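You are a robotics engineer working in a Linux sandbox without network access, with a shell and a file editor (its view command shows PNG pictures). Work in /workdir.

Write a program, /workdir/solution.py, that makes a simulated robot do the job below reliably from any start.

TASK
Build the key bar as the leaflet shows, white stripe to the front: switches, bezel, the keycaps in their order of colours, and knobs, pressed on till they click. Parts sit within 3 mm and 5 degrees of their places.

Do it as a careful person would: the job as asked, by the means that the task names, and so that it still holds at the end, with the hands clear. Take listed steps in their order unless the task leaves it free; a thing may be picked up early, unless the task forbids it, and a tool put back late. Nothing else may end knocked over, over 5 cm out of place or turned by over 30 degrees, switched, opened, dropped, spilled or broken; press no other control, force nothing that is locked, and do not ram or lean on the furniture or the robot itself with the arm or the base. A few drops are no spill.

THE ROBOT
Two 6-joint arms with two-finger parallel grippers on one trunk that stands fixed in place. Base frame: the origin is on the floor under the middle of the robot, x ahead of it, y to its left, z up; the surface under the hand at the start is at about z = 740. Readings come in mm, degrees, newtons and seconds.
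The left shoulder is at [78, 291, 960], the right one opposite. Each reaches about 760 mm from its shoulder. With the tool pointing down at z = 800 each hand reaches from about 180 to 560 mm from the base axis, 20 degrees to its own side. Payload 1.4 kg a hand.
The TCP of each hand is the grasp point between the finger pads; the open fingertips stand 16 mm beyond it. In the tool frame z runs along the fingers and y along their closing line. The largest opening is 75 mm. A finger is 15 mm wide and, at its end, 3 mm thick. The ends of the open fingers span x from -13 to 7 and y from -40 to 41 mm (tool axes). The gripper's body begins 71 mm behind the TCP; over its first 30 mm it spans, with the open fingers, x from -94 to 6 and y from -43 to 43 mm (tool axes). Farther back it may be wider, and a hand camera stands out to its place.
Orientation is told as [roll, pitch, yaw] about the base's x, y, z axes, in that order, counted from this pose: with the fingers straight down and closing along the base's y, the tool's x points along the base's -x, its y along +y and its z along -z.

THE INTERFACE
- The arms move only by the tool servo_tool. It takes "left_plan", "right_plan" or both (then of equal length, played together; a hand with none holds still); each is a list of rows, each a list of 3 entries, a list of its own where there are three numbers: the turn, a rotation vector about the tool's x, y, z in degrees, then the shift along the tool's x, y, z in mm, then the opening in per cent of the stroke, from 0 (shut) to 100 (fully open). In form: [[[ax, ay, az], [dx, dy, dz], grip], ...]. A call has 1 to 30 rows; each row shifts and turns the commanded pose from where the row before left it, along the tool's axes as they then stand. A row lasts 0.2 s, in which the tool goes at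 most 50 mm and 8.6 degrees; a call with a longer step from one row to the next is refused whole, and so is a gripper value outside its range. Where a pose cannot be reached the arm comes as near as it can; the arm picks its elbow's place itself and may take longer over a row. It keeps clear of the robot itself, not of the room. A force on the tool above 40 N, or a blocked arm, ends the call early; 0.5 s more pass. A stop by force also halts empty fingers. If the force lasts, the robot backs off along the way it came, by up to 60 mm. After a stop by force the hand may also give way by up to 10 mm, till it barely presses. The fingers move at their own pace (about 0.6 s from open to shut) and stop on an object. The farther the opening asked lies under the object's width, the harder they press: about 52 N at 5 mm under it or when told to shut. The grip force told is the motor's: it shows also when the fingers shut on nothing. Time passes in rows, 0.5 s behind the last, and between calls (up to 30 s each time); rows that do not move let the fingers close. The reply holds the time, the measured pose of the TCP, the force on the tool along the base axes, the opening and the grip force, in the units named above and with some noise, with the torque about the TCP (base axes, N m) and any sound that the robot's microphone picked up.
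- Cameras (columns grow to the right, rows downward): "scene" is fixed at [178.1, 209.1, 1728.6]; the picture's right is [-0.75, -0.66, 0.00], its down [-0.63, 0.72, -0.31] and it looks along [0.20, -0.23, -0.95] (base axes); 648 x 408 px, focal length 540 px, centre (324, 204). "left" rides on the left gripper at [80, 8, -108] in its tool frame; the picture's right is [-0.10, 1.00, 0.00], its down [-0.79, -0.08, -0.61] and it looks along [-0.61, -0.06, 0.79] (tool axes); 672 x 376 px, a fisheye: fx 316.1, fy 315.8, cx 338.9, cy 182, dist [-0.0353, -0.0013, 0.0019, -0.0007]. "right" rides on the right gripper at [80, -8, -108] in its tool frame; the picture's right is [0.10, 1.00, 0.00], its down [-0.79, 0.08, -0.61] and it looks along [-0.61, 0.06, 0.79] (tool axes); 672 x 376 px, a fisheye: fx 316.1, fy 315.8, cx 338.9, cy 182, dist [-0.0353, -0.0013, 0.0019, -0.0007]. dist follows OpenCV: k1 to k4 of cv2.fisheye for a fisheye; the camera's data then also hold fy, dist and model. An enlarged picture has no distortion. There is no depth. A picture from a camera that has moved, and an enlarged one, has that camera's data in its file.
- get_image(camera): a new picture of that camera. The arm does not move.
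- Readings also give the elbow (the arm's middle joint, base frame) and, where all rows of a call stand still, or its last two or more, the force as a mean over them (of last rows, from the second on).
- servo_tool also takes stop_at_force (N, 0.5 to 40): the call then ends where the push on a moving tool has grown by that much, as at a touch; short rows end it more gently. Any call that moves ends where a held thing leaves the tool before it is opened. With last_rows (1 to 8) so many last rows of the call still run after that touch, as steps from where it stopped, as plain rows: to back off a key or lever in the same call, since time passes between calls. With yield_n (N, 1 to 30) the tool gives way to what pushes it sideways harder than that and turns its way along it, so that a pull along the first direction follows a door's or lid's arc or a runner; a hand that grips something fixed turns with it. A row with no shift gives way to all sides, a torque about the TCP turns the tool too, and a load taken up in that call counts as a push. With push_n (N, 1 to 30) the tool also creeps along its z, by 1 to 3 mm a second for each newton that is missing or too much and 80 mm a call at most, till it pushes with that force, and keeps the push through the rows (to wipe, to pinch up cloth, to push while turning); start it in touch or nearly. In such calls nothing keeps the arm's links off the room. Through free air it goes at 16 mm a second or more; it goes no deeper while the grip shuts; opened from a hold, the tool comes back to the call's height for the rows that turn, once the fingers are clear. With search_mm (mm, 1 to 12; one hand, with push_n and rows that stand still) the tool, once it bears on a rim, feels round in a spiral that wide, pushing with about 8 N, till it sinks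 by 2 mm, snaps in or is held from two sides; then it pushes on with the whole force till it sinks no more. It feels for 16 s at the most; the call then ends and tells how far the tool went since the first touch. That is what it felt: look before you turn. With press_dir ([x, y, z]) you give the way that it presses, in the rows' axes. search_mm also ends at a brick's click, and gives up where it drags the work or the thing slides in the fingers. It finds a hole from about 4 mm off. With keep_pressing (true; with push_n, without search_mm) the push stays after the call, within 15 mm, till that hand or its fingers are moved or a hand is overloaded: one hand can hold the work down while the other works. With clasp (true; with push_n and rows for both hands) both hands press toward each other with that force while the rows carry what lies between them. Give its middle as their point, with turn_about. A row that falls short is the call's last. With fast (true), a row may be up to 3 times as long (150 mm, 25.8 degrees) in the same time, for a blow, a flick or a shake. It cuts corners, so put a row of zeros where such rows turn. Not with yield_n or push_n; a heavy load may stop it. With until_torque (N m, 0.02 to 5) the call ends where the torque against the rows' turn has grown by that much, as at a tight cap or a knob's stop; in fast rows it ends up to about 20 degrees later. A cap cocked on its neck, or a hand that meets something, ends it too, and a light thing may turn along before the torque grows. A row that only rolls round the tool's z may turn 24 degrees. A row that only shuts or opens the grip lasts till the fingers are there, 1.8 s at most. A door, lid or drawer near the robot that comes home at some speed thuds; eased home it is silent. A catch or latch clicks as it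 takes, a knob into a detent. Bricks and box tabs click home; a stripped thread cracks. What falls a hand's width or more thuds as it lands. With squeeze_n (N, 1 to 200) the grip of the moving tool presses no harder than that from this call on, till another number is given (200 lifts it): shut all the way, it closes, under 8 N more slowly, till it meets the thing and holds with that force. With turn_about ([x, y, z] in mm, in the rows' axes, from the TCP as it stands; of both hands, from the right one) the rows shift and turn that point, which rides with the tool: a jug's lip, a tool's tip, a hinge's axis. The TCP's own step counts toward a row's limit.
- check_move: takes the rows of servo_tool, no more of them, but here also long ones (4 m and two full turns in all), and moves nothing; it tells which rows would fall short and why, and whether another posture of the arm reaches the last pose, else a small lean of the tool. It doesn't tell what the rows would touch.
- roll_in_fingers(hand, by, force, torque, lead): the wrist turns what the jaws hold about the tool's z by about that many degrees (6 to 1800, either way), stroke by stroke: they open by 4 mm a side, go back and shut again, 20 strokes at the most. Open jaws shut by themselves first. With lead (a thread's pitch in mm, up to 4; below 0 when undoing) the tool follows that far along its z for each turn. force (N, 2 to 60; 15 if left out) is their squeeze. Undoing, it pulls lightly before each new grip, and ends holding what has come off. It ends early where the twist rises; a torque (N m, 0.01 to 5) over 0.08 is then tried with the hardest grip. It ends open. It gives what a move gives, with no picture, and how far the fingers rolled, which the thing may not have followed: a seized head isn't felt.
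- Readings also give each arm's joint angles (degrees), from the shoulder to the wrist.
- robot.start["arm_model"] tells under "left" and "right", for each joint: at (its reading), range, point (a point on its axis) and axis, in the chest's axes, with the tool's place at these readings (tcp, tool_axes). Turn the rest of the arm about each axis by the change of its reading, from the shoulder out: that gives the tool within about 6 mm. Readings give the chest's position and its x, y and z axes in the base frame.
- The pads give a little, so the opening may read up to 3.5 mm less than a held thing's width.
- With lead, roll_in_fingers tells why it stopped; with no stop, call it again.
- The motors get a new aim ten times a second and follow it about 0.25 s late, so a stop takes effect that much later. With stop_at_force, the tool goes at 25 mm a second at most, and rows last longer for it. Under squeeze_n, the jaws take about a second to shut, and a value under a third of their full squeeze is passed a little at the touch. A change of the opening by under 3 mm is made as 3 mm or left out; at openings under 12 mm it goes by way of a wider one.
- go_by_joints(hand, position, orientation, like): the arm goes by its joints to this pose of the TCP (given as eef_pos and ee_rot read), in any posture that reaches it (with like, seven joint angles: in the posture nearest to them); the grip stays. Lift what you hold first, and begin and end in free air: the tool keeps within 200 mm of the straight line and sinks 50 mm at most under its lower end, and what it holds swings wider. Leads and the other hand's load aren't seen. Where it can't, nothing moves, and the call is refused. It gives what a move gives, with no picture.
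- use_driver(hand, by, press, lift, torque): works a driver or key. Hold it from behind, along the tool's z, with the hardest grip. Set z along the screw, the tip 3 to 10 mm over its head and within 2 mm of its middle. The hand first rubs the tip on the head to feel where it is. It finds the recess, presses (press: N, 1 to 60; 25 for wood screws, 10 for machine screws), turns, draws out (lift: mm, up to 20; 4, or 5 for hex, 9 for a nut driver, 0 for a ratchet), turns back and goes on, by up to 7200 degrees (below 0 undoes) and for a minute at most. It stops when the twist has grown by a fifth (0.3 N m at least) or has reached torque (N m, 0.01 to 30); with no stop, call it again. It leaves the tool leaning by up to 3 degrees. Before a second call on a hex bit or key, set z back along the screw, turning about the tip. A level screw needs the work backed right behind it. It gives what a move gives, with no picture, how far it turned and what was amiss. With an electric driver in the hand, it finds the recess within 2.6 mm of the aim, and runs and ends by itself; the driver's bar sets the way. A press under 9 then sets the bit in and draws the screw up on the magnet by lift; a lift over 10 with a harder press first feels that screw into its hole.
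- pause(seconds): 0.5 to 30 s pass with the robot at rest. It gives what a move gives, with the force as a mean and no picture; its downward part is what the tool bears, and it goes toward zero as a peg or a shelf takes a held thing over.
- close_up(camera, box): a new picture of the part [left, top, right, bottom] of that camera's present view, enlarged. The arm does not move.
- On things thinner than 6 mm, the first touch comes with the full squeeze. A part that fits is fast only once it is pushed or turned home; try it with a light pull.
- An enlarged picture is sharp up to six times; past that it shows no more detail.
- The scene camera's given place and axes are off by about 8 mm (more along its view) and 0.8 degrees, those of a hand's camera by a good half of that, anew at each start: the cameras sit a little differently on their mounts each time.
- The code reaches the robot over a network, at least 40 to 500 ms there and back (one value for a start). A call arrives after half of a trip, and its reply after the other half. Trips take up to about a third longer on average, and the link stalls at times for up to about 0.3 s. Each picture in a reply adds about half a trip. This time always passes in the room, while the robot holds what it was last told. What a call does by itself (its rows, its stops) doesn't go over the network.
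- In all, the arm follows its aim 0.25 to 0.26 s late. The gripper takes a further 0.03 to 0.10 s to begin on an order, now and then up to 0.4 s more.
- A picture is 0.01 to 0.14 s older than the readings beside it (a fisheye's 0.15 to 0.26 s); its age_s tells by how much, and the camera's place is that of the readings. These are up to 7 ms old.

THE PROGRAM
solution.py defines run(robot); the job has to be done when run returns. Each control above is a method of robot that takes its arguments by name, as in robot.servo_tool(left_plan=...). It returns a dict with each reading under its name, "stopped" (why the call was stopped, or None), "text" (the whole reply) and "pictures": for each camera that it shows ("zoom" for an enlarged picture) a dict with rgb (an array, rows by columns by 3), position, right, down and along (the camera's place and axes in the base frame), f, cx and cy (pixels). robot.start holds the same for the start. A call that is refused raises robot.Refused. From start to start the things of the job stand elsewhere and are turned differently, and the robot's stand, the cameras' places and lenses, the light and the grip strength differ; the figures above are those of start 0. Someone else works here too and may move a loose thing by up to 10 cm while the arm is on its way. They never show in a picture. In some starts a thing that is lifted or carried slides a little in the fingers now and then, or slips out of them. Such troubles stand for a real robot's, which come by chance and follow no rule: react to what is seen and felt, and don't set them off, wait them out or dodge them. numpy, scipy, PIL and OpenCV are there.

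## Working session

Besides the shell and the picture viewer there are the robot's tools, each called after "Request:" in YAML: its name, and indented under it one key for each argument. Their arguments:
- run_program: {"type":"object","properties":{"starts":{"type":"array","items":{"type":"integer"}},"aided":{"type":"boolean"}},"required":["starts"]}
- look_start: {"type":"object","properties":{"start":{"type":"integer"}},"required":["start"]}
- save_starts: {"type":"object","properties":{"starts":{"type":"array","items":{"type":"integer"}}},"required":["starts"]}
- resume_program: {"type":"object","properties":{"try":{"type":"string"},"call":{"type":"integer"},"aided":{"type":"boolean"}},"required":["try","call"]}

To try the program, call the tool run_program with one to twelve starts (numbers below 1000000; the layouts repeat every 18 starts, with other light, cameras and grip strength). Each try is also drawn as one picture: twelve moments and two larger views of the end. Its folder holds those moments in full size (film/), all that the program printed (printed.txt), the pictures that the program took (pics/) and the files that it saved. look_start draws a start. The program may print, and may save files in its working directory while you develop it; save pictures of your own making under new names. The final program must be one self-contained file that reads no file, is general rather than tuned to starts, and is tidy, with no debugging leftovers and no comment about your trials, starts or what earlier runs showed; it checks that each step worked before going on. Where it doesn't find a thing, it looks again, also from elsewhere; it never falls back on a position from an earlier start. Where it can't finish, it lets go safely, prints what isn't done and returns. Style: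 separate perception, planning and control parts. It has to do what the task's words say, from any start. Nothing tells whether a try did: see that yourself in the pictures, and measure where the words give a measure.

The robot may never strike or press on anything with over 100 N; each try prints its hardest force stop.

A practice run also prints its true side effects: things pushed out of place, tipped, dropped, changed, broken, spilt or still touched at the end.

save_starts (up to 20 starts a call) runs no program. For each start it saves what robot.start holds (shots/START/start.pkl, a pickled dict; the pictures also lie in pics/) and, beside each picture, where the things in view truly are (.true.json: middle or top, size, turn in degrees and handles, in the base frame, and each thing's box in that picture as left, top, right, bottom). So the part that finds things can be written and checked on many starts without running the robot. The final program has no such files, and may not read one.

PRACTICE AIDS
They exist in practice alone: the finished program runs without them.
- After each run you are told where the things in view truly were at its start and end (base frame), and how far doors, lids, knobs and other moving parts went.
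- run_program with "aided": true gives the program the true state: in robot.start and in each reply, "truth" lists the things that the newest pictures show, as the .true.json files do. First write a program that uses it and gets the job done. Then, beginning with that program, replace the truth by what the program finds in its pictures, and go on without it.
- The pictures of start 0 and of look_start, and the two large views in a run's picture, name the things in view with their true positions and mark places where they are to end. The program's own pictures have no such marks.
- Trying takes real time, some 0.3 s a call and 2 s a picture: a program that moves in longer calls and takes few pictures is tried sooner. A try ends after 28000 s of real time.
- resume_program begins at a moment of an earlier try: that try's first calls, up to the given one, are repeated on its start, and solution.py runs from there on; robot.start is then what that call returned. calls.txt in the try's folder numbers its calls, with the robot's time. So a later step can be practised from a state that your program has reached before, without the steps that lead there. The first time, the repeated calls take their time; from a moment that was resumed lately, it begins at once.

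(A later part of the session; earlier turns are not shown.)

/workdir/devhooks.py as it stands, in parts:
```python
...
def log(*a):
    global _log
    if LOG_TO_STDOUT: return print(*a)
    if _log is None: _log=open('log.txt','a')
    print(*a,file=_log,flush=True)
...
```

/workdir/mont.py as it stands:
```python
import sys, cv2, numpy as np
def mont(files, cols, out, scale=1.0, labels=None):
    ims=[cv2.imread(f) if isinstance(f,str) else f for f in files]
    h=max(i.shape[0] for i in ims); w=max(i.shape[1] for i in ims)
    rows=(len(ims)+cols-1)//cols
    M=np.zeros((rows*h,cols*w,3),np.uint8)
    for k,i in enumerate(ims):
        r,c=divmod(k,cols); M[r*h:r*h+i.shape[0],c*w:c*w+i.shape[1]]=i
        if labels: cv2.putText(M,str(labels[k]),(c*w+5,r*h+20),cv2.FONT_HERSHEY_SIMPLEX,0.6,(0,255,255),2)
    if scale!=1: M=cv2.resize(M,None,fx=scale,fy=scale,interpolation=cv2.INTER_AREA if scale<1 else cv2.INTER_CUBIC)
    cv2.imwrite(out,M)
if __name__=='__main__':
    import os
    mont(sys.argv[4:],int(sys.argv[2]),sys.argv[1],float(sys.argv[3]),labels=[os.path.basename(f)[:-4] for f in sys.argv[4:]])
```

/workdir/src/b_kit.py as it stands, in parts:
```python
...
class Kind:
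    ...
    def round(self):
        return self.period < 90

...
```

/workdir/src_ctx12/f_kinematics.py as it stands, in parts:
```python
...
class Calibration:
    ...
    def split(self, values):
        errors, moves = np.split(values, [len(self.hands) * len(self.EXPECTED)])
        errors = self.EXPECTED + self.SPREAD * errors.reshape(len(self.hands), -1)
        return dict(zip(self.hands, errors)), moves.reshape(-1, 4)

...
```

```bash
cd /workdir && cat src/g_planner.py
```

```text
# ======================================================================================
# Planning: where to work, and how to take each part there
# ======================================================================================

BODY_FRONT = 192.0
TILTS = (0, 10, 20, 30, 40, 48, 51, 54, 57, -10, -20, -30)
PAD = np.array([point for point in lattice(np.arange(-30, 8), [0], np.arange(-10, 17))
                if point[0] >= -4 - (16 - point[2]) * 0.89])


def grip_pose(hold, angle, tilt):
    """The tool in a level frame: the fingertips end at the hold's lower height, and what touches is centred on it."""
    tilted = POINTING_DOWN @ turn(y=-tilt)
    pad = carry(tilted, PAD)
    rise = hold.heights[0] - pad[:, 2].min()
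    middle = pad[pad[:, 2] + rise < hold.heights[1], 0].mean()
    return shift(hold.x) @ turn(z=angle) @ shift(-middle - hold.leeway, 0, rise) @ tilted


def level_poses(xs, ys, yaws):
    """Poses on the table for all these places and turns."""
    places = lattice(xs, ys, [TABLE])
    poses = np.tile([turn(z=yaw) for yaw in yaws], (len(places), 1, 1))
    poses[:, :3, 3] = np.repeat(places, len(yaws), 0)
    return poses


def lying(shape, tip=(0, 0, 0)):
    """The shape tipped by that turn, with its middle over the origin and its lowest corner at the origin's height."""
    pose = turn(*tip) @ shift(*-shape.middle)
    return shift(z=-carry(pose, shape.corners)[:, 2].min()) @ pose


def spine_of(kind):
    """Points along the middle of a part, and how far it reaches from them."""
    return (lattice(np.linspace(-85, 85, 11), [0], [0]), 26.0) if kind.long else (np.zeros((1, 3)), 12.0)


@dataclass(eq=False)
class Grip:
    """One way to take a thing; `pose` is the tool's in the thing's level frame."""
    hand: object
    hold: Hold
    tilt: float
    pose: np.ndarray
    cost: float = 0.0

    @property
    def opening(self):
        return self.hold.width + self.hold.play

    @property
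    def final(self):
        return self.hold.final and abs(self.tilt) <= 20

    def tolerates(self, miss, closing, slack):
        """Whether fingers that miss their place by so much, and close along that line, will grip well enough."""
        leeway = self.hold.leeway
        across = abs(miss[:2] @ (-closing[1], closing[0]))
        aside = np.hypot(miss[:2] @ closing, max(across - leeway, 0))
        highest = min(1.5 * slack, max(1.5, 0.45 * np.ptp(self.hold.heights) - leeway))
        return aside < (2.3 if self.final else 3.5) * slack and -slack - 1.3 * leeway < miss[2] < highest


@dataclass
class Move:
    """Take the thing with this grip and bring it to the goal; `last` tells whether that is its place."""
    cost: float
    grip: Grip
    goal: np.ndarray
    last: bool


class Planner:
    """Costs have no unit: setting a thing down to take it anew costs REGRIP, and what cannot be done is infinite."""

    REGRIP, MOVE_CASE = 3.0, 8.0
    SPOTS = (np.arange(270, 640, 22), np.arange(-420, 440, 22))
    ALIKE = (25, 25, 2, 7, 4, 12)

    def __init__(self, hands, scene, failed_grips):
        """The failed grips are poses of the tool that others are to be preferred to."""
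        self.hands, self.scene, self.failed_grips = hands, scene, failed_grips

    def obstacles(self, *without):
        """Maps of heights with ever more room round each obstacle, and the price of not clearing each."""
        heights = self.scene.heights(without)
        return [(cv2.dilate(heights, cv2.getStructuringElement(cv2.MORPH_ELLIPSE, (cells, cells))), price)
                for cells, price in ((1, np.inf), (5, 6.0), (11, 1.5))]

    @staticmethod
    def reach_costs(hand, tools, stretch=0.0):
        """A pose may be that much out of easy reach, at a high price. Camera and wrist stay ahead of the body."""
        rear = np.minimum(*((tools @ part)[..., 0, 3] for part in (hand.mount, shift(*hand.arm.wrist_centre))))
        room = np.minimum(hand.arm.room(tools), rear - BODY_FRONT)
        lifted = np.minimum(room, hand.arm.room(shift(z=30) @ tools))
        costs = 0.07 * np.maximum(25 - lifted, 0) + 0.3 * np.maximum(12 - room, 0)
        return costs + np.select([room < 2 - stretch, room < 2], [np.inf, 15 - room], 0)

    def stance_costs(self, grip, tools, obstacles, stretch=0.0):
        costs = self.reach_costs(grip.hand, tools, stretch)
        able = np.isfinite(costs)
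        points = carry_each(tools[able], gripper_points(grip.opening))
        cells = cells_of(points)
        for heights, price in obstacles:
            costs[able] += np.where((points[..., 2] > heights[cells] + 0.3).all(1), 0, price)
        return costs

    def all_grips(self, holds, tilts):
        """Steep tilts cost most, since they bring the camera close to the table."""
        return [Grip(hand, hold, tilt, grip_pose(hold, angle, tilt),
                     hold.cost + abs(tilt) / 25 + max(tilt - 48, 0) / 2)
                for hold in holds for angle in hold.turns for tilt in tilts for hand in self.hands]

    def grips_for(self, thing, *without):
        """The ways in which the thing can be taken where it lies, the best first."""
        obstacles, frame = self.obstacles(thing, *without), thing.frame
        grips = self.all_grips(thing.holds, TILTS)
        for grip in grips:
            tool = frame @ grip.pose
            failures = sum((np.abs(outer_step(tool, failed)) < self.ALIKE).all() for failed in self.failed_grips)
            grip.cost += self.stance_costs(grip, tool[None], obstacles, 8)[0] + 2 * failures ** 2
        return sorted((grip for grip in grips if np.isfinite(grip.cost)), key=lambda grip: grip.cost)

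    def hindrance(self, thing):
        """If the fingers cannot get at the thing, a neighbour that has to make way."""
        if self.grips_for(thing):
            return None
        gaps = {other: np.linalg.norm(other.corners - thing.middle, axis=1).min() - 50 * other.kind.long
                for other in self.scene.things if other is not thing}
        return next((other for other in sorted(sorted(gaps, key=gaps.get)[:5], key=lambda other: other.kind.long)
                     if self.grips_for(thing, other) and self.grips_for(other)), None)

    def best_goal(self, kind, grip, place, obstacles):
        """The cost of the best way to hold a part in its place with the fingers across the bar, and its pose then."""
        turns = np.array([turn(z=angle) for angle in ([0] if kind is CASE else range(0, 360, kind.period))])
        askew = 1 - np.abs((turns @ grip.pose)[:, 1, 1])
        costs = self.stance_costs(grip, place @ turns @ grip.pose, obstacles) + np.where(askew < 0.2, 5 * askew, np.inf)
        return costs.min() + (grip.tilt / 11) ** 2, place @ turns[costs.argmin()]

    def passable(self, thing, move):
        """Whether the arm can swing the thing to the goal within its joints' limits and past the leaflet."""
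        arm, held = move.grip.hand.arm, inverse(thing.frame @ move.grip.pose) @ thing.pose
        cargo = carry(held, thing.shape.corners)
        tools = np.array(arm.route(thing.pose @ inverse(held), move.goal @ inverse(held), cargo))
        joints, points = arm.joints_for(tools), carry_each(tools, cargo)
        return (((joints > arm.limits[:, 0] - 2) & (joints < arm.limits[:, 1] + 2)).all()
                and (self.scene.fixtures[cells_of(points)] < np.maximum(points[..., 2] - 10, TRAVEL_HEIGHT - 20)).all())

    def direct_moves(self, thing, grips, place):
        obstacles, moves = self.obstacles(thing, self.scene.bar), []
        for grip in grips:
            if grip.final:
                cost, goal = self.best_goal(thing.kind, grip, place, obstacles)
                moves.append(Move(grip.cost + cost, grip, goal, True))
        return moves

    def free_spots(self, thing, place):
        """Level poses at which the thing has room on the mat, also with the case in the place it is to take."""
        spots = level_poses(*self.SPOTS, range(0, 360, 15))
        spine, radius = spine_of(thing.kind)
        room = self.scene.room_on_mat([thing], -5)
        if thing.kind is not CASE:
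            room = np.minimum(room, distances_to(footprint(carry(place, CASE.shape.corners))) - 10)
        spare = room[cells_of(carry_each(spots, spine))].min(1) - radius
        return spots[spare > 14], 0.04 * np.maximum(36 - spare[spare > 14], 0)

    def onward_costs(self, thing, poses, place, obstacles):
        """What it would cost to take the thing upright from each pose to its place."""
        costs, at_place = np.full(len(poses), np.inf), self.obstacles(thing, self.scene.bar)
        holds = [Hold(hold.x, QUARTERS if len(hold.turns) > 4 else hold.turns, hold.width, hold.heights)
                 for hold in thing.kind.holds if hold.final]
        for grip in self.all_grips(holds, (0, 15)):
            placing = self.best_goal(thing.kind, grip, place, at_place)[0]
            if np.isfinite(placing):
                costs = np.minimum(costs, grip.cost + placing + self.stance_costs(grip, poses @ grip.pose, obstacles))
        return costs

    @staticmethod
    def tips_for(thing, grip):
        """How the thing may be tipped when it is let go: a little, or onto its side if it lies on its head."""
        if thing.upright:
            tool = inverse(thing.pose) @ thing.frame @ grip.pose
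            eased = tilt_of(tool @ POINTING_DOWN) > 35 and (abs(tool[0, 1]) > 0.5 or not thing.kind.long)
            return [-np.sign(tool[2, 0]) * grip.pose[:3, 1] * angle for angle in ((0, 15) if eased else (0,))]
        angles = (0, 12, 24) if tilt_of(thing.pose) < 120 else thing.kind.tipped[0] + np.array([0, 15])
        return [(0, angle, 0) for angle in angles]

    def righting_costs(self, thing, spots, obstacles):
        """What it would cost to raise a tipped thing that lies as it does now, but at each of these spots."""
        costs = np.full(len(spots), 8 * self.REGRIP)
        for grip in self.all_grips(thing.holds, TILTS):
            points = carry(inverse(thing.pose) @ thing.frame @ grip.pose, gripper_points(grip.opening))
            tips = [norm(tip) % 90 for tip in self.tips_for(thing, grip)
                    if carry(lying(thing.shape, tip), points)[:, 2].min() > 0.5]
            if tips:
                costs = np.minimum(costs, grip.cost + min(tips) / 12
                                   + self.stance_costs(grip, spots @ grip.pose, obstacles))
        return costs

    def staging_moves(self, thing, grips, place, case):
        """Moves that set the thing down where it is better to take; a tipped one is raised if that can be done."""
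        shape = thing.shape if thing.kind is CASE else thing.kind.shape
        obstacles, (spots, staging) = self.obstacles(thing), self.free_spots(thing, case)
        staging += self.REGRIP + np.linalg.norm(spots[:, :2, 3] - thing.middle[:2], axis=1) / 300
        onward = np.minimum(self.onward_costs(thing, spots @ lying(shape), place, obstacles),
                            6 * self.REGRIP + np.linalg.norm(spots[:, :2, 3] - place[:2, 3], axis=1) / 30)
        unraised = None if thing.upright else 14 * self.REGRIP + self.righting_costs(thing, spots, obstacles)
        moves = []
        for grip in grips[:12 if thing.upright else None]:
            tool = inverse(thing.pose) @ thing.frame @ grip.pose
            ways = [(lying(shape, tip), onward + norm(tip) / 12) for tip in self.tips_for(thing, grip)]
            for pose, later in ways + ([] if thing.upright else [(inverse(thing.frame) @ thing.pose, unraised)]):
                goals = spots @ pose
                costs = grip.cost + staging + later + self.stance_costs(grip, goals @ tool, obstacles)
                moves += [Move(costs[index], grip, goals[index], False) for index in np.argsort(costs)[:8]]
        return moves

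    def cheapest(self, thing, moves):
        ranked = sorted((move for move in moves if np.isfinite(move.cost)), key=lambda move: move.cost)
        return next((move for move in ranked if self.passable(thing, move)), None)

    def move_for(self, thing, place, enough):
        """The next move that brings the thing to its place; a direct one is taken if it costs less than enough."""
        grips = self.grips_for(thing)
        moves = self.direct_moves(thing, grips, place)
        move = self.cheapest(thing, moves)
        if move is None or move.cost > enough:
            move = self.cheapest(thing, moves + self.staging_moves(thing, grips, place, self.scene.bar.pose))
        if move is None:
            raise Setback(f"no way was found to move the {thing.kind.name}")
        return move

    def move_aside(self, thing, case, grips=None):
        """A move that sets the thing down clear of that pose of the case."""
        seats = [seat.pose for seat in SEATS if seat.kind is thing.kind] or [shift()]
        move = self.cheapest(thing, self.staging_moves(thing, grips or self.grips_for(thing), case @ seats[0], case))
        if move is None:
            raise Setback(f"no place was found for the {thing.kind.name}")
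        return move

    def handiest(self, kind, place):
        """The loose thing of this kind that is easiest to bring to the place; one on top of the bar goes first."""
        things = [thing for thing in self.scene.loose if thing.kind is kind]
        things = [thing for thing in things if footprint(self.scene.bar.corners)[cells_of(thing.middle)]] or things
        if not things:
            raise Setback(f"the next {kind.name} was not found")
        return min(things, key=lambda thing: min(
            (move.cost for move in self.direct_moves(thing, self.grips_for(thing), place)), default=np.inf))

    def stance_over(self, place, height):
        """A hand and its pose for the fingertips to stand that high over a place on the bar."""
        grips = self.all_grips([Hold(0, (0, 180), 0, (height, height + 1))], (0, 15))
        grip = min(grips, key=lambda grip: grip.cost + self.reach_costs(grip.hand, place @ grip.pose))
        return grip.hand, grip.pose

    def in_the_way(self, cases):
        """For each loose thing, which of these poses of the case it is in the way of."""
        spine, radius = spine_of(CASE)
        cells = cells_of(carry_each(cases, spine))
        return {thing: distances_to(footprint(thing.corners))[cells].min(1) < radius + 24 for thing in self.scene.loose}

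    def fitting_costs(self, cases, seat):
        """What it would cost to fit the seat's part with the case in each of these poses."""
        takes = [grip for thing in self.scene.loose if thing.kind is seat.kind
                 for grip in self.grips_for(thing) if grip.final and grip.tilt == 0]
        hold = seat.kind.holds[0]
        costs = [self.reach_costs(grip.hand, cases @ seat.pose @ grip.pose)
                 + min([take.cost for take in takes if take.hand is grip.hand] + [self.REGRIP])
                 for grip in self.all_grips([Hold(0, (0, 180), hold.width, hold.heights)], [0])]
        return np.min(costs, 0)

    def work_spot(self, seats):
        """Where the case should lie for these seats to be filled; None if it is best left where it is."""
        bar = self.scene.bar
        xs, ys = (np.arange(line[0], line[-1], 10) for line in self.SPOTS)
        cases = level_poses(xs, ys, [STRIPE_TO_FRONT]) @ shift(z=CASE_HEIGHT)
        spine, radius = spine_of(CASE)
        spare = self.scene.room_on_mat(self.scene.things, 7)[cells_of(carry_each(cases, spine))].min(1) - radius
        moving = self.MOVE_CASE * (1 if len(seats) == len(SEATS) and not faces_front(bar.pose) else 3)
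        costs = moving + np.where(spare < 16, np.inf, 0.1 * np.maximum(36 - spare, 0))
        for thing, blocked in self.in_the_way(cases).items():
            costs += np.where(blocked, self.REGRIP if thing.support == TABLE and not thing.kind.long else np.inf, 0)
        grips = self.all_grips(CASE.holds[:1], [0])
        costs += np.min([self.reach_costs(grip.hand, cases @ grip.pose) for grip in grips], 0)
        cases = np.concatenate([cases, bar.pose[None]])
        costs = np.r_[costs, 0 if faces_front(bar.pose) else np.inf]
        costs += sum(self.fitting_costs(cases, seat) for seat in seats)
        log("work spot", P(cases[costs.argmin()]), costs.min().round(1), "stay", costs[-1].round(1))  #DEV
        if not np.isfinite(costs.min()):
            raise Setback("no place was found to work at")
        return cases[costs.argmin()] if costs.min() < costs[-1] else None


class Seeker:
    """Where to aim a part at its seat. Sight is a little off, and each landing that misses tells where not."""

    SPOTS = lattice(np.arange(-3, 3.1, 0.25), np.arange(-3, 3.1, 0.25))
    DOUBT, CAPTURE, SCATTER = (0.9, 0.6), 0.8, 0.5

    def __init__(self):
        self.odds = np.exp(-0.5 * np.sum((self.SPOTS / self.DOUBT) ** 2, axis=1))

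    def missed_at(self, offset):
        self.odds *= 1 - 0.8 * np.exp(-(np.linalg.norm(self.SPOTS - offset, axis=1) / self.CAPTURE) ** 4)

    @property
    def aim(self):
        apart = np.linalg.norm(self.SPOTS[:, None] - self.SPOTS, axis=2)
        return self.SPOTS[np.argmax(np.exp(-0.5 * (apart / self.SCATTER) ** 2) @ self.odds)]


def faces_front(case):
    return abs(wrapped(heading(case) - STRIPE_TO_FRONT)) < 4 and tilt_of(case) < 5


def side_views(hands, case):
    """Hands with poses from which their cameras see a long side of the case, the best first."""
    stations = lattice(np.arange(220, 500, 60), np.arange(-20, 70, 14), (900, 980), (0, 20), (-90, -45, 0, 45, 90))
    gripper, spine, ranked = gripper_shape(0), carry(case, spine_of(CASE)[0]), []
    for hand in hands:
        tools = np.array([hand.arm.station(*station) for station in stations])
        for tool in tools[hand.arm.room(tools) > 10]:
            camera = tool @ hand.mount
            eye, aim = carry(inverse(case), camera[:3, 3]), unit(carry(inverse(camera), case[:3, 3]))
            slant = (abs(eye[1]) - BAR_WIDTH / 2) / norm(eye)
            shown = unhidden(camera[:3, 3], spine, [(gripper, tool)]).mean()
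            ranked.append((min(slant, 0.6) + shown - norm(eye) / 2000 - max(0.8 - aim[2], 0) * 4, hand, tool))
    return [(hand, tool) for _, hand, tool in sorted(ranked, key=lambda entry: -entry[0])]
```

```bash
cd /workdir && R=runs/054_start94; python3 mont.py view/m.png 4 0.6 $R/222_seen.jpg $R/228_seen.jpg $R/256_locate.jpg $R/257_locate.jpg $R/258_locate.jpg $R/259_locate.jpg $R/260_held.jpg $R/329_seen.jpg $R/341_seen.jpg $R/366_locate.jpg $R/367_locate.jpg $R/370_locate.jpg; sed -n 815,1002p $R/log.txt | grep -v '^      ' | grep -i 'yellow\|>\s*2[25]' | cut -c1-160
```

```text
   > 220_seen
   > 221_seen
   seen [471.63  44.53] 740.0 yellow keycap -> yellow keycap 1.0 91 95
   > 222_seen
   > 223_seen
   > 224_seen
   > 225_view
   > 226_seen
   > 227_seen
   seen [469.25  47.  ] 740.0 yellow keycap -> yellow keycap 0.97 95 5
   > 228_seen
   > 229_seen
   > 250_view
   > 251_seen
   bottom yellow keycap [468.33  46.33 748.34] 740.9 736.3
   bottom yellow keycap [470.4   41.29 749.25] 740.4 734.9
THING yellow keycap [468.99  47.78 740.  ] yaw -136.4 tilt 0.0 740.0
SEAT 9 yellow keycap 584.8
   > 254_locate
   hue yellow keycap 0.3 0 9
   inspect yellow keycap [ 0.36 -1.5   3.29 -0.    0.09 -0.19] 0.0 0 bar 0.92
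   > 255_inspect
TAKE yellow keycap [468.99  47.78 740.  ] yaw -136.4 tilt 0.0 left x 0 tilt 0 joints [27.55 65.04 57.66 58.2  89.97 71.14]
   hue yellow keycap 0.59 27 27
   located yellow keycap [ 1.7  -1.12 -6.    0.64 -0.93 -4.43] 0.59 47
   > 256_locate
   hue yellow keycap 0.74 27 27
   located yellow keycap [-1.46 -1.62  3.4   0.84  0.76  0.65] 0.74 63
   > 257_locate
   hue yellow keycap 0.75 27 27
   located yellow keycap [-1.44 -0.55  0.33  1.14  0.87  0.71] 0.75 64
   > 258_locate
   hue yellow keycap 0.79 27 27
   located yellow keycap [ 0.47 -0.65  0.61  0.33  0.32  0.18] 0.79 68
   > 259_locate
   hue yellow keycap 0.28 9 9
   inspect yellow keycap [ 0.25 -1.31  3.33 -0.42  0.07  0.22] 0.28 17 bar 0.86
   hue yellow keycap 0.32 9 9
   inspect yellow keycap [ 0.39 -1.66  3.18 -1.06  0.21 -0.1 ] 0.32 19 bar 0.79
SETBACK the yellow keycap is not on its seat
```

View /workdir/view/m.png

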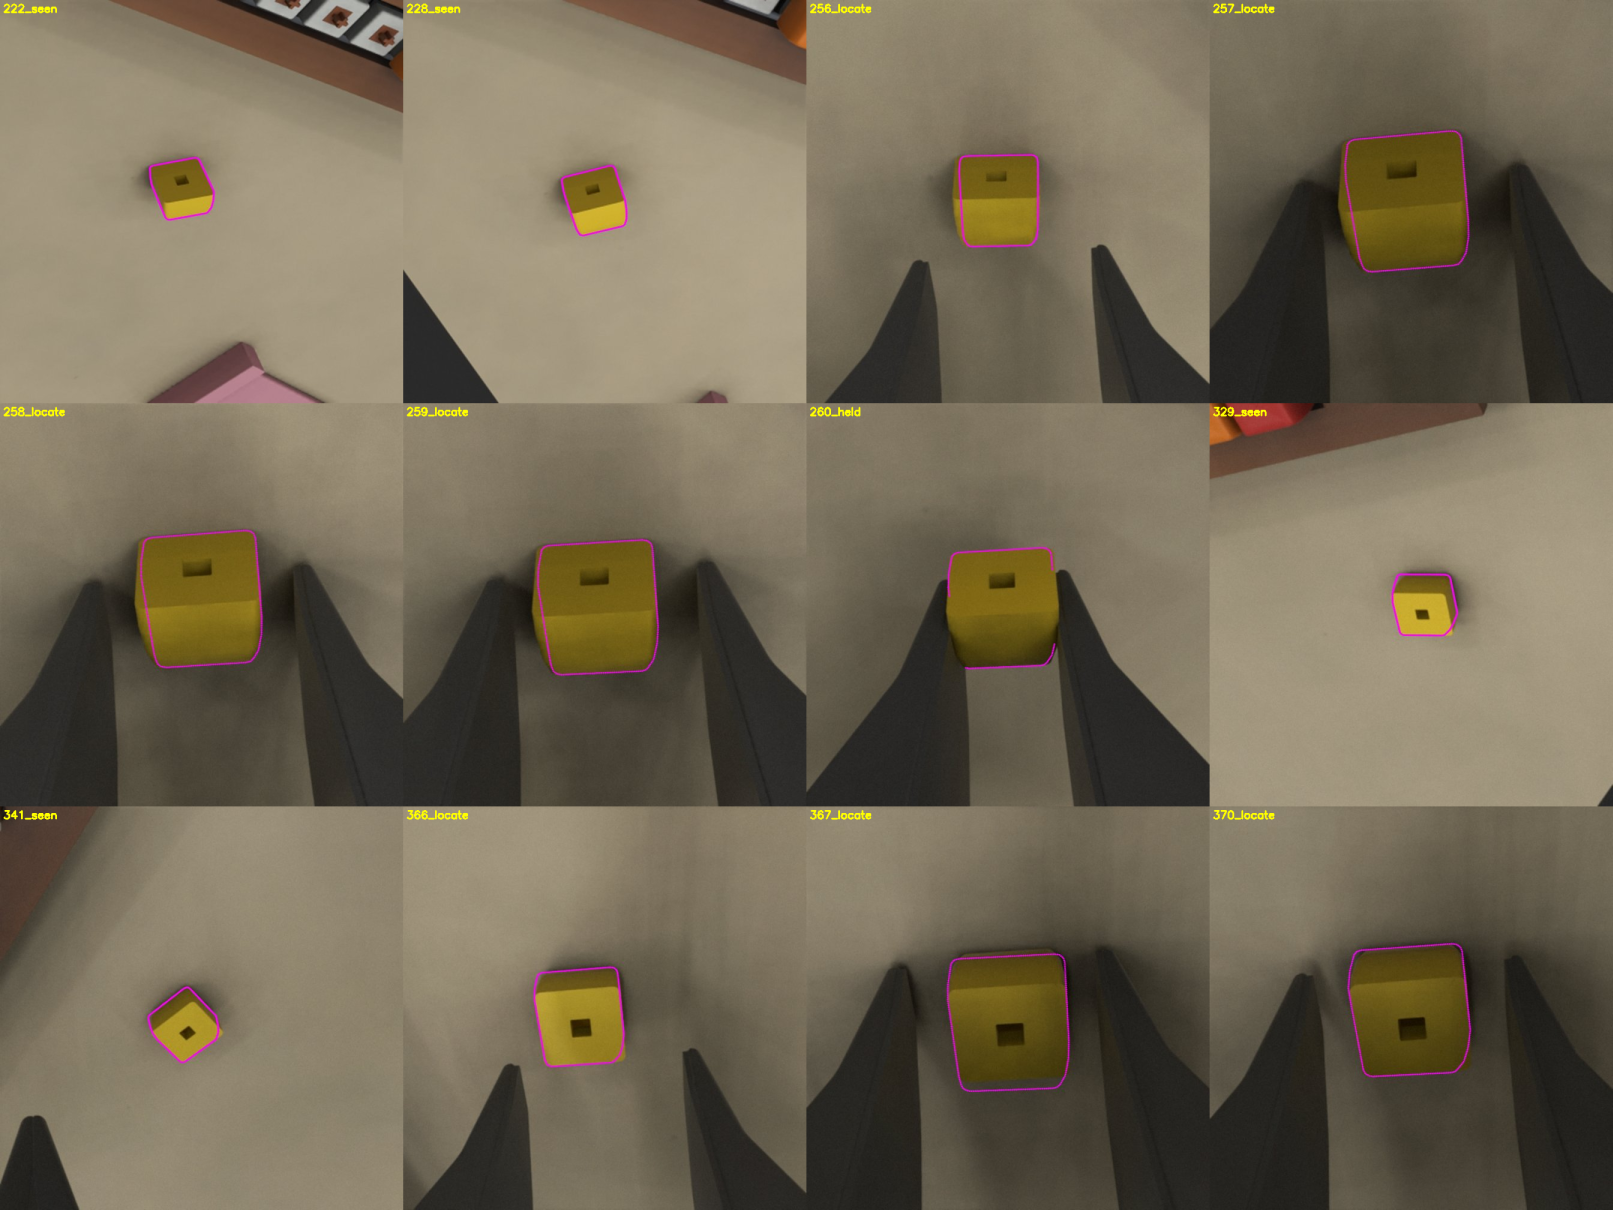

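```bash
cd /workdir && cp -r src src_ctx13 && cat > /tmp/s.py <<'E'
import glob,re,collections,numpy as np
d=collections.defaultdict(list)
for f in glob.glob('/workdir/runs/05[14]_start*/log.txt')+glob.glob('/workdir/runs/048_start*/log.txt'):
    L=open(f).read().split('\n'); first=False
    for l in L:
        if l.startswith('TAKE'):
            first=True; m=re.search(r'\[(.*?)\].*tilt (\S+) (left|right)',l); z=float(m.group(1).split()[2]); tilt=float(m.group(2))
        m=re.match(r'\s+located (.*?) \[.*\] (\S+) (\d+)',l)
        if m and first:
            first=False; k=m.group(1)
            d[(k,'holder' if z>750 and tilt<20 else 'table' if tilt<20 else 'tipped')].append(float(m.group(2)))
for k,v in sorted(d.items()): print(k,len(v),np.percentile(v,[0,5,25,50]).round(2))
E
python3 /tmp/s.py; sed -n 1,60p src/d_topview.py | grep -n -A12 'class Patch'; grep -n 'class Patch' -A10 src/*.py; grep -n 'def tilt_of' -A4 src/a_geometry.py; grep -n 'def levelled' -A6 src/a_geometry.py; grep -n 'def heading' -A6 src/a_geometry.py
```

```text
('bezel', 'holder') 32 [0.87 0.9  0.93 0.98]
('bezel', 'table') 22 [0.88 0.89 0.91 0.93]
('blue keycap', 'table') 40 [0.   0.95 1.   1.  ]
('case', 'holder') 47 [0.   0.27 0.94 0.96]
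('green keycap', 'table') 42 [0.   0.99 1.   1.  ]
('knob', 'table') 96 [0.   0.77 0.82 0.9 ]
('knob', 'tipped') 1 [0.5 0.5 0.5 0.5]
('orange keycap', 'table') 38 [0.5 1.  1.  1. ]
('red keycap', 'table') 34 [1. 1. 1. 1.]
('switch', 'holder') 183 [0.89 0.9  0.9  0.91]
('switch', 'table') 16 [0.73 0.73 0.74 0.77]
('switch', 'tipped') 13 [0.41 0.6  0.77 0.8 ]
('white keycap', 'table') 34 [0.85 0.9  0.98 0.99]
('yellow keycap', 'holder') 1 [0. 0. 0. 0.]
('yellow keycap', 'table') 44 [0.   0.62 1.   1.  ]
('yellow keycap', 'tipped') 1 [0.71 0.71 0.71 0.71]
src/d_topview.py:89:class Patch:
src/d_topview.py-90-    """A patch of colour: the rectangle round it with its -y side to the front, the height of what it
src/d_topview.py-91-    lies on, and what it could be."""
src/d_topview.py-92-    pose: np.ndarray
src/d_topview.py-93-    size: np.ndarray
src/d_topview.py-94-    support: float
src/d_topview.py-95-    kinds: list
src/d_topview.py-96-
src/d_topview.py-97-
src/d_topview.py-98-class TopView:
src/d_topview.py-99-    """A picture laid flat on the table, with a mask for each hue."""
119:def tilt_of(pose):
120-    return float(np.degrees(np.arccos(np.clip(pose[2, 2], -1, 1))))
121-
122-
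123-def levelled(pose):
123:def levelled(pose):
124-    return make_pose(pose[:3, 3], (0, 0, heading(pose)))
125-
126-
127-def rectangle(length, width, z, x=0.0):
128-    return np.array([(x + a * length / 2, b * width / 2, z) for a, b in ((-1, -1), (1, -1), (1, 1), (-1, 1))])
129-
115:def heading(pose):
116-    return bearing(pose[:3, 0])
117-
118-
119-def tilt_of(pose):
120-    return float(np.degrees(np.arccos(np.clip(pose[2, 2], -1, 1))))
121-
```

```bash
cd /workdir && R=runs/054_start94; sed -n '1121,1170p;1340,1390p' $R/log.txt | cut -c1-190 | sed 's/  */ /g'
```

```text
SEAT 9 yellow keycap 776.0
 783.2 r n6 [ 262.5 -411.3 964.9] F [ 3. -2. 1.] w 0.0 
 788.3 l n21 [371.4 43.2 830.4] F [-1. 1. -0.] w 0.0 
 rivals [0.61 0.72 0.66 0.44]
 located case [-1.83 -3.54 2.06 0.21 -0.73 -0.82] 0.82 567
 > 316_locate
 hue yellow keycap 0.3 9 9
 inspect yellow keycap [ 0.44 -1.62 3.11 -1. 0.17 0.04] 0.3 18 bar 0.81
 > 317_inspect
PLAN 13.9 stage [471.29 47.7 749.37] yaw 60.0 tilt 95.0
TAKE yellow keycap [367.64 41.44 788.18] yaw -79.2 tilt 165.8 left x 0 tilt 40 joints [ 32.39 26.92 122.71 2.15 61.12 -40.86]
 794.8 l n8 [362.7 55.2 828.4] F [ 1. -0. -0.] w 31.0 
 hue yellow keycap 0.71 21 21
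 located yellow keycap [ 0.72 2.61 0.28 -7.52 -3.35 -8.46] 0.71 39
 > 318_locate
 798.4 l n10 [364.8 56.2 794.9] F [-1. 0. 0.] w 31.0 
 trim [-2.49 0.8 -1.89] [ 0.3 0.67 -1.61]
 hue yellow keycap 0.8 14 14
 located yellow keycap [-0.45 -1.45 -2.02 -7.92 -1.7 -0.23] 0.8 38
 > 319_locate
 pick miss [-0.91 4.54 0.58 0.1 0.24 -1.71]
 802.1 l n10 [366.5 51.8 794.2] F [ 0. 1. -1.] w 31.0 
 trim [ 0.52 0.35 -0.07] [ 0.04 0.5 -1.58]
 hue yellow keycap 0.7 15 16
 located yellow keycap [-1.02 -3.77 -0.95 -0.92 -0.03 -0.88] 0.7 34
 > 320_locate
 pick miss [ 1.61 3.89 0.9 -0.3 -0.04 0.47]
 806.0 l n10 [365.3 48.2 793.5] F [-0. -0. 0.] w 31.0 
 trim [0.04 0.33 0.21] [ 0.02 0.33 -1.68]
 hue yellow keycap 0.71 17 17
 located yellow keycap [-0.05 -2.44 -0.56 0.28 -0.15 1.54] 0.71 35
 > 321_locate
 pick miss [ 0.45 2.67 0.7 -0.3 0.11 -1.52]
 808.2 l n1 [365.9 48.7 793.6] F [-0. 0. 0.] w 16.8 
 809.7 l n3 [366. 48.8 824.5] F [ 0. -1. 0.] w 16.8 
 hoist short 0.3
 held [-4.16 0.07 3.82 2.18 -4.9 2.41] 0.64 42 SLID
 > 322_held
SETBACK the yellow keycap cannot be set down as planned
 812.0 l n3 [365.6 49.2 851.8] F [-0. -1. -1.] w 16.8 
 819.6 l n30 [463.6 86.6 787.4] F [-0. 0. 0.] w 16.2 
 held [-0.5 -0.07 0.22 -1.9 -0.2 -2.01] 0.55 36 
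 > 323_held
 823.0 l n9 [463.2 87.1 755.2] F [ 0. -0. 0.] w 16.2 
 trim [-2.16 -0.86 0. ] [1.07 1.22 0. ]
 held [-0.56 -0.06 0.2 -1.97 -0.17 -1.87] 0.55 36 
 > 324_held
 set down [-2.3 0.3 -2.89 0.25 0.05 0.02] 0.3
 825.4 l n3 [462.6 87.6 754.1] F [-2. 0. 4.] w 16.5 
 826.7 l n2 [463.1 86.9 755. ] F [1. 0. 2.] w 16.5 
 held [-0.03 -0.36 0.3 0.49 0.3 2.85] 0.7 16 
 > 375_held
 bar 0.92 371 SIGHT [-0.74 -1.56 5.52 0.43 1.21 0.04] F 6.6
 > 376_sight
 farther 1.29
 aim [0. 0.]
 964.8 l n9 [369.8 43.2 792.8] F [-1. -1. 7.] w 17.5 
 trim [-1.68 -0.58 -0. ] [-0.06 1.13 -2.53]
 held [ 1.57 0.8 5.26 -13.95 0.02 2.57] 0.89 28 SLID
 > 377_held
 bar 0.95 353 SIGHT [ -1.77 -0.63 10.63 0.01 -14.1 -0.87] F 6.6
 > 378_sight
 aim [0. 0.]
 968.5 l n10 [374. 35.6 793.5] F [ 1. -2. 6.] w 17.5 
 trim [ 1.47 0.2 -0. ] [0.34 1.12 0. ]
 held [ 0.07 0.2 0.12 0.76 -0.42 0.17] 0.8 42 
 > 379_held
 bar 0.87 413 SIGHT [ 2.29 3.75 10.46 0.46 0.28 0.36] F 5.9
 > 380_sight
 aim [0. 0.]
SETBACK the yellow keycap has slid too far up between the fingers
 970.8 l n3 [372.5 36.9 819.3] F [ 0. 0. -2.] w 17.5 
 972.6 l n3 [372.5 37.3 845.1] F [0. 1. 0.] w 17.5 
 974.5 l n3 [385.1 23.1 862. ] F [-1. 2. 0.] w 17.5 
 979.7 l n22 [382.7 24.4 792.7] F [ 2. -2. 1.] w 17.5 ["stopped in row 16 (left hand): the force on the tool changed by as much as was asked; the commanded pose now lies on the row's 
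 981.2 l n2 [381.9 25.2 793.3] F [-0. 0. -0.] w 27.5 
 982.7 l n3 [380.8 27.1 824.8] F [ 0. 0. -1.] w 27.5 
work spot [368.31 32.27 761.27] yaw -90.5 tilt 1.4 6.6 stay 6.6
SEAT 9 yellow keycap 982.7
 986.3 l n4 [387.8 19.5 865.1] F [-1. 2. -1.] w 0.0 
 989.5 l n6 [366.9 45.7 830.5] F [ 1. -2. 0.] w 0.0 
 rivals [0.46 0.7 0.65 0.37]
 located case [ 3.57 -2.54 1.02 -0.17 -0.22 0.44] 0.7 643
 > 381_locate
 hue yellow keycap 0.01 0 9
 inspect yellow keycap [ 0.07 -0.19 0.33 0.02 0.03 0.28] 0.0 0 bar 0.81
 > 382_inspect
PLAN 0.8 last [371.71 39.25 768.9 ] yaw -0.1 tilt 1.6
TAKE yellow keycap [382.68 26.1 847.12] yaw -0.1 tilt 5.3 left x 0 tilt 0 joints [ 45.38 46.81 66.76 67.25 89.7 -44.95]
 993.3 l n3 [385.1 30.5 896.5] F [-4. 3. -0.] w 31.0 
 hue yellow keycap 0.49 0 27
 located yellow keycap [ 0.42 6.44 -5.35 -0.62 1.65 0.64] 0.0 0
 > 383_locate
 hue yellow keycap 0.5 0 27
 located yellow keycap [ 1.14 16.08 14.29 0.01 0.48 0.58] 0.0 0
 > 384_locate
SETBACK the yellow keycap is not where it was
 1000.1 l n2 [386.5 29.8 897.7] F [-1. -0. -0.] w 31.0 
 1001.6 l n3 [387.5 28. 932.6] F [-2. 1. -1.] w 31.0 
 1006.7 l n21 [254.9 415.8 965.1] F [ 1. -0. -0.] w 31.0 
```

```bash
cd /workdir && cat src/h_hand.py
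```

```text
# ======================================================================================
# Control: one hand with its camera
# ======================================================================================

class Link:
    """The robot, its latest readings, and how often something was heard to snap home.
    A call that ends early leaves both hands `astray`: their commanded poses are only roughly known."""

    SIDES = ("left", "right")

    def __init__(self, robot):
        self.robot, self.readings, self.snaps, self.astray = robot, robot.start, 0, set()

    def call(self, name, **arguments):
        try:
            reply = getattr(self.robot, name)(**arguments)
        except self.robot.Refused as refusal:
            raise Setback(f"{name} was refused: {refusal}") from refusal
        self.readings = {**self.readings, **reply}
        sounds = " ".join(line for line in reply["text"].splitlines() if line.startswith("heard"))
        self.snaps += "snap" in sounds or "click" in sounds
        log_call(name, arguments, reply)  #DEV
        return reply


class Hand:
    """Poses and joint angles are the true ones as far as known: the readings plus the calibrated offsets.
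    The hand takes a kind of part that much `higher` than sight tells as its earlier grips have shown to be needed."""

    STROKE = 75.0
    DRAG = np.array([0.28, 0.7, 0.55, 0.5, 0.4, 0.5])
    SIDEWAYS = np.array([True, False, False, False, True, True])
    LOOSE = np.array([0, 0, 0, 0, 0.9, 0.7])
    RUN_UP = 24.0

    def __init__(self, link, side):
        start = link.robot.start
        self.link, self.side = link, side
        self.model, self.arm = Kinematics(start, side), Kinematics(start, side)
        self.offsets = np.zeros(6)
        self.command, self.opening, self.load = self.read_pose, self.STROKE, 0.0
        self.fisheye = Picture(start["pictures"][side])
        self.mount, self.aligned = inverse(self.read_pose) @ self.fisheye.pose, False
        self.gains = white_balance(self.fisheye, self.blockers)
        self.trims, self.higher = defaultdict(lambda: np.zeros(3)), defaultdict(float)
        self.cargo = np.zeros((0, 3))

    def reading(self, name):
        return self.link.readings[f"{self.side}_{name}"]

    @property
    def read_pose(self):
        turned = Rotation.from_euler("xyz", self.reading("ee_rot"), degrees=True).as_matrix()
        return make_pose(self.reading("eef_pos"), turned) @ POINTING_DOWN

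    @property
    def read_joints(self):
        return self.model.joints_for(self.read_pose)

    @property
    def joints(self):
        return self.read_joints + self.offsets

    @property
    def pose(self):
        return self.arm.forward(self.joints)

    @property
    def width(self):
        return self.reading("gripper_width")

    @property
    def push(self):
        """How hard the tool bears down."""
        return self.reading("force")[2]

    @property
    def blockers(self):
        return [(gripper_shape(self.width), self.pose)]

    def look(self, point=None, size=None):
        """The camera's whole view, or an enlarged one of that size (mm) round the point."""
        self.fisheye.pose = self.pose @ self.mount
        if point is None:
            data = self.link.call("get_image", camera=self.side)["pictures"][self.side]
        else:
            half = np.clip(size * self.fisheye.scale_at(point) / 2, 30, 186)
            centre = np.clip(self.fisheye.project(point), half, self.fisheye.size - half)
            box = np.r_[centre - half, centre + half].round().astype(int).tolist()
            data = self.link.call("close_up", camera=self.side, box=box)["pictures"]["zoom"]
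        balanced = np.minimum(data["rgb"] * self.gains, 255).round().astype(np.uint8)
        return Picture({**data, "rgb": balanced}, self.fisheye.pose)

    def align_camera(self, enough):
        """Finds how the camera sits on the hand from its view of the open fingers, if enough of them shows."""
        tool = self.pose
        guesses = [tool @ shift(z=depth) for depth in range(-18, 19, 6)]
        fit = search_shape(self.look(tool[:3, 3], 125), gripper_shape(self.width), guesses,
                           prior_of((8, 8, 8), (0.5, 0.5, 0.5)), radius=18, count=10)
        log("camera", self.side, own_step(tool, fit.pose), round(fit.support, 2))  #DEV
        if fit.support > enough:
            self.mount, self.aligned = inverse(fit.pose) @ tool @ self.mount, True

    def bearing_up(self, joints, load):
        """How far the joints' aims have to lead for the arm to bear up that load at the cargo's middle."""
        return self.arm.yielding(joints, load * UP, self.cargo.sum(0) / max(len(self.cargo), 1))

    def rows_for(self, aims):
        """Rows that send the joints through these aims, one each unless the step is too long for that."""
        rows, command = [], self.command
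        for aim in aims:
            leading = aim - self.offsets + self.bearing_up(aim, self.load)
            goal = self.model.forward(np.clip(leading, *(self.model.limits + (0.3, -0.3)).T))
            step = own_step(command, goal)
            for remaining in range(int(max(norm(step[:3]) / 45, norm(step[3:]) / 8)) + 1, 0, -1):
                step = own_step(command, goal) / remaining
                rows.append([step[3:].tolist(), step[:3].tolist(), 100 * self.opening / self.STROKE])
                command = command @ make_pose(step[:3], step[3:])
        return rows

    def send(self, rows, **options):
        for first in range(0, len(rows), 30):
            plan = rows[first:first + 30]
            reply = self.link.call("servo_tool", **{f"{self.side}_plan": plan}, **options)
            if reply["stopped"] or "now the measured" in reply["text"] or "out of reach" in reply["text"]:
                self.command, self.link.astray = self.read_pose, set(Link.SIDES)
                lost = "left the tool" in reply["text"]
                raise (Setback if lost else Bump)(f"the {self.side} arm {reply['stopped'] or 'fell short'}")
            for turned, shifted, _ in plan:
                self.command = self.command @ make_pose(shifted, turned)

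    def play(self, aims, **options):
        self.send(self.rows_for(aims), **options)

    def follow(self, poses, **options):
        """Goes through these poses, each joint leading by as much as its friction holds it back.
        Where the elbow is nearly straight it has to turn a lot, and is given more time."""
        way, lead, aims = [self.joints], np.zeros(6), []
        for joints in self.arm.joints_for(poses):
            pace = np.interp(joints[2], (30, 60), (4, 12))
            way += list(np.linspace(way[-1], joints, int(abs(joints - way[-1])[2] / pace) + 2)[1:])
        for behind, joints in zip(way, way[1:]):
            lead = np.clip(lead + joints - behind, -self.DRAG, self.DRAG)
            aims.append(joints + lead)
        self.play(aims + aims[-1:], **options)

    def shut(self, squeeze):
        self.opening = 0
        self.send([[[0, 0, 0], [0, 0, 0], 0]], squeeze_n=squeeze)

    def release(self, opening):
        """Opens the fingers; the joints' aims are first set where the joints stand, so that the hand stays."""
        rows = self.rows_for([self.joints])
        self.opening = min(opening, self.STROKE)
        self.send(rows + [[[0, 0, 0], [0, 0, 0], 100 * self.opening / self.STROKE]])

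    def rise(self, height, pace=20.0, **options):
        """Straight up by that much, or as far as the arm reaches."""
        if poses := self.arm.vertical(self.pose, height, pace):
            self.follow(poses, **options)

    def hoist(self, height):
        """Lifts the cargo; a heavy one's weight is corrected by how far the arm falls short."""
        top = shift(z=height) @ self.pose
        self.rise(height)
        short = top[2, 3] - self.pose[2, 3]
        log("   hoist short", round(short, 1))  #DEV
        if self.load and short > 10:
            per_newton = outer_step(self.pose, self.arm.forward(self.joints + self.bearing_up(self.joints, 1)))[2]
            self.load += min((short - 5) / per_newton, 2.5)
            self.rise(short)

    def travel(self, target):
        """Goes to the target: up till the hand and its cargo clear all parts, across, and down."""
        if self.side in self.link.astray:
            self.restate_command()
        self.follow(self.arm.route(self.pose, target, np.vstack([gripper_points(self.width), self.cargo])))

    def restate_command(self):
        """Makes the commanded pose what it is taken to be, well above the table."""
        with suppress(Bump):
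            self.rise(max(TRAVEL_HEIGHT + 70 - self.pose[2, 3], 0))
        self.link.astray.remove(self.side)
        angles = Rotation.from_matrix((self.command @ POINTING_DOWN)[:3, :3]).as_euler("xyz", degrees=True)
        with suppress(Setback):
            self.link.call("go_by_joints", hand=self.side, position=self.command[:3, 3].tolist(),
                           orientation=angles.tolist(), like=list(self.reading("joint angles")))

    def lower(self, target, to_touch, point=(0, 0, 16)):
        """Comes straight down on the target, and learns from how far that point of the tool misses.

        The way down is brisk, since slow joints stick and jump. The joints that act sideways are set
        before it, the wrist's only if they are well off; the base makes up for their rest.
        """
        now, spot = self.joints, carry(target, point)
        trim = self.trims[to_touch, round(tilt_of(target @ POINTING_DOWN) / 30), self.load > 0]
        outward = unit((spot - self.arm.base) * (1, 1, 0))
        axes = np.array([outward, np.cross(UP, outward), UP])
        aim = shift(*(trim @ axes)) @ target
        goal = self.arm.joints_for(aim)
        kept = np.where(np.abs(now - goal) < self.LOOSE, now - goal, 0)
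        aside = (carry(self.arm.forward(goal + kept), point) - carry(aim, point)) @ axes[1]
        kept[0] = -self.arm.signs[0] * np.degrees(aside / ((spot - self.arm.base) @ outward))
        wanted = goal + kept - now
        kick = self.SIDEWAYS * self.DRAG * np.sign(wanted) * (np.abs(wanted) > 0.04)
        way = [self.arm.joints_for(shift(z=height) @ aim) + kept for height in (self.RUN_UP, 16, 9, 4, 0)]
        lead = ~self.SIDEWAYS * self.DRAG * 0.7 * np.sign(way[-1] - way[0])
        ending = [self.arm.joints_for(shift(z=-4) @ aim) + kept + lead] if to_touch else [way[-1] + lead, way[-1]]
        self.play([now + way[0] - way[1] - lead, way[0] - lead + kick, way[0] - lead + kick]
                  + [joints + lead for joints in way] + ending)
        miss = axes @ (carry(self.pose, point) - spot)
        if to_touch:
            miss[2] = max(miss[2], 0) if self.push < 2.5 else -1.0 * (self.push > 9)
        trim[:] = np.clip(trim - 0.5 * np.clip(miss, -5, 5), -9, 9)
        log("      trim", miss, trim)  #DEV

    def press(self, forces, point=(0, 0, 16), depth=0.0):
        """Sinks by the depth and pushes straight down, ever harder, till something snaps home."""
        snaps, force = self.link.snaps, 0.0
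        if depth > 2.5:
            with suppress(Bump):
                self.rise(-depth - 0.1, 4)
        start = self.pose

        def aims(pushes, share):
            joints = self.arm.joints_for(shift(z=share * np.clip(self.pose[2, 3] - start[2, 3], -7, 0)) @ start)
            return [joints + self.arm.yielding(joints, -push * UP, point) for push in pushes]

        try:
            for goal in forces:
                if self.link.snaps == snaps:
                    self.play(aims((force / 2 + goal / 2, goal, goal), 1.0))
                    force = goal
        except Bump:
            force = 2.0
        self.play(aims((force / 2, 1.0), 0.5))
```

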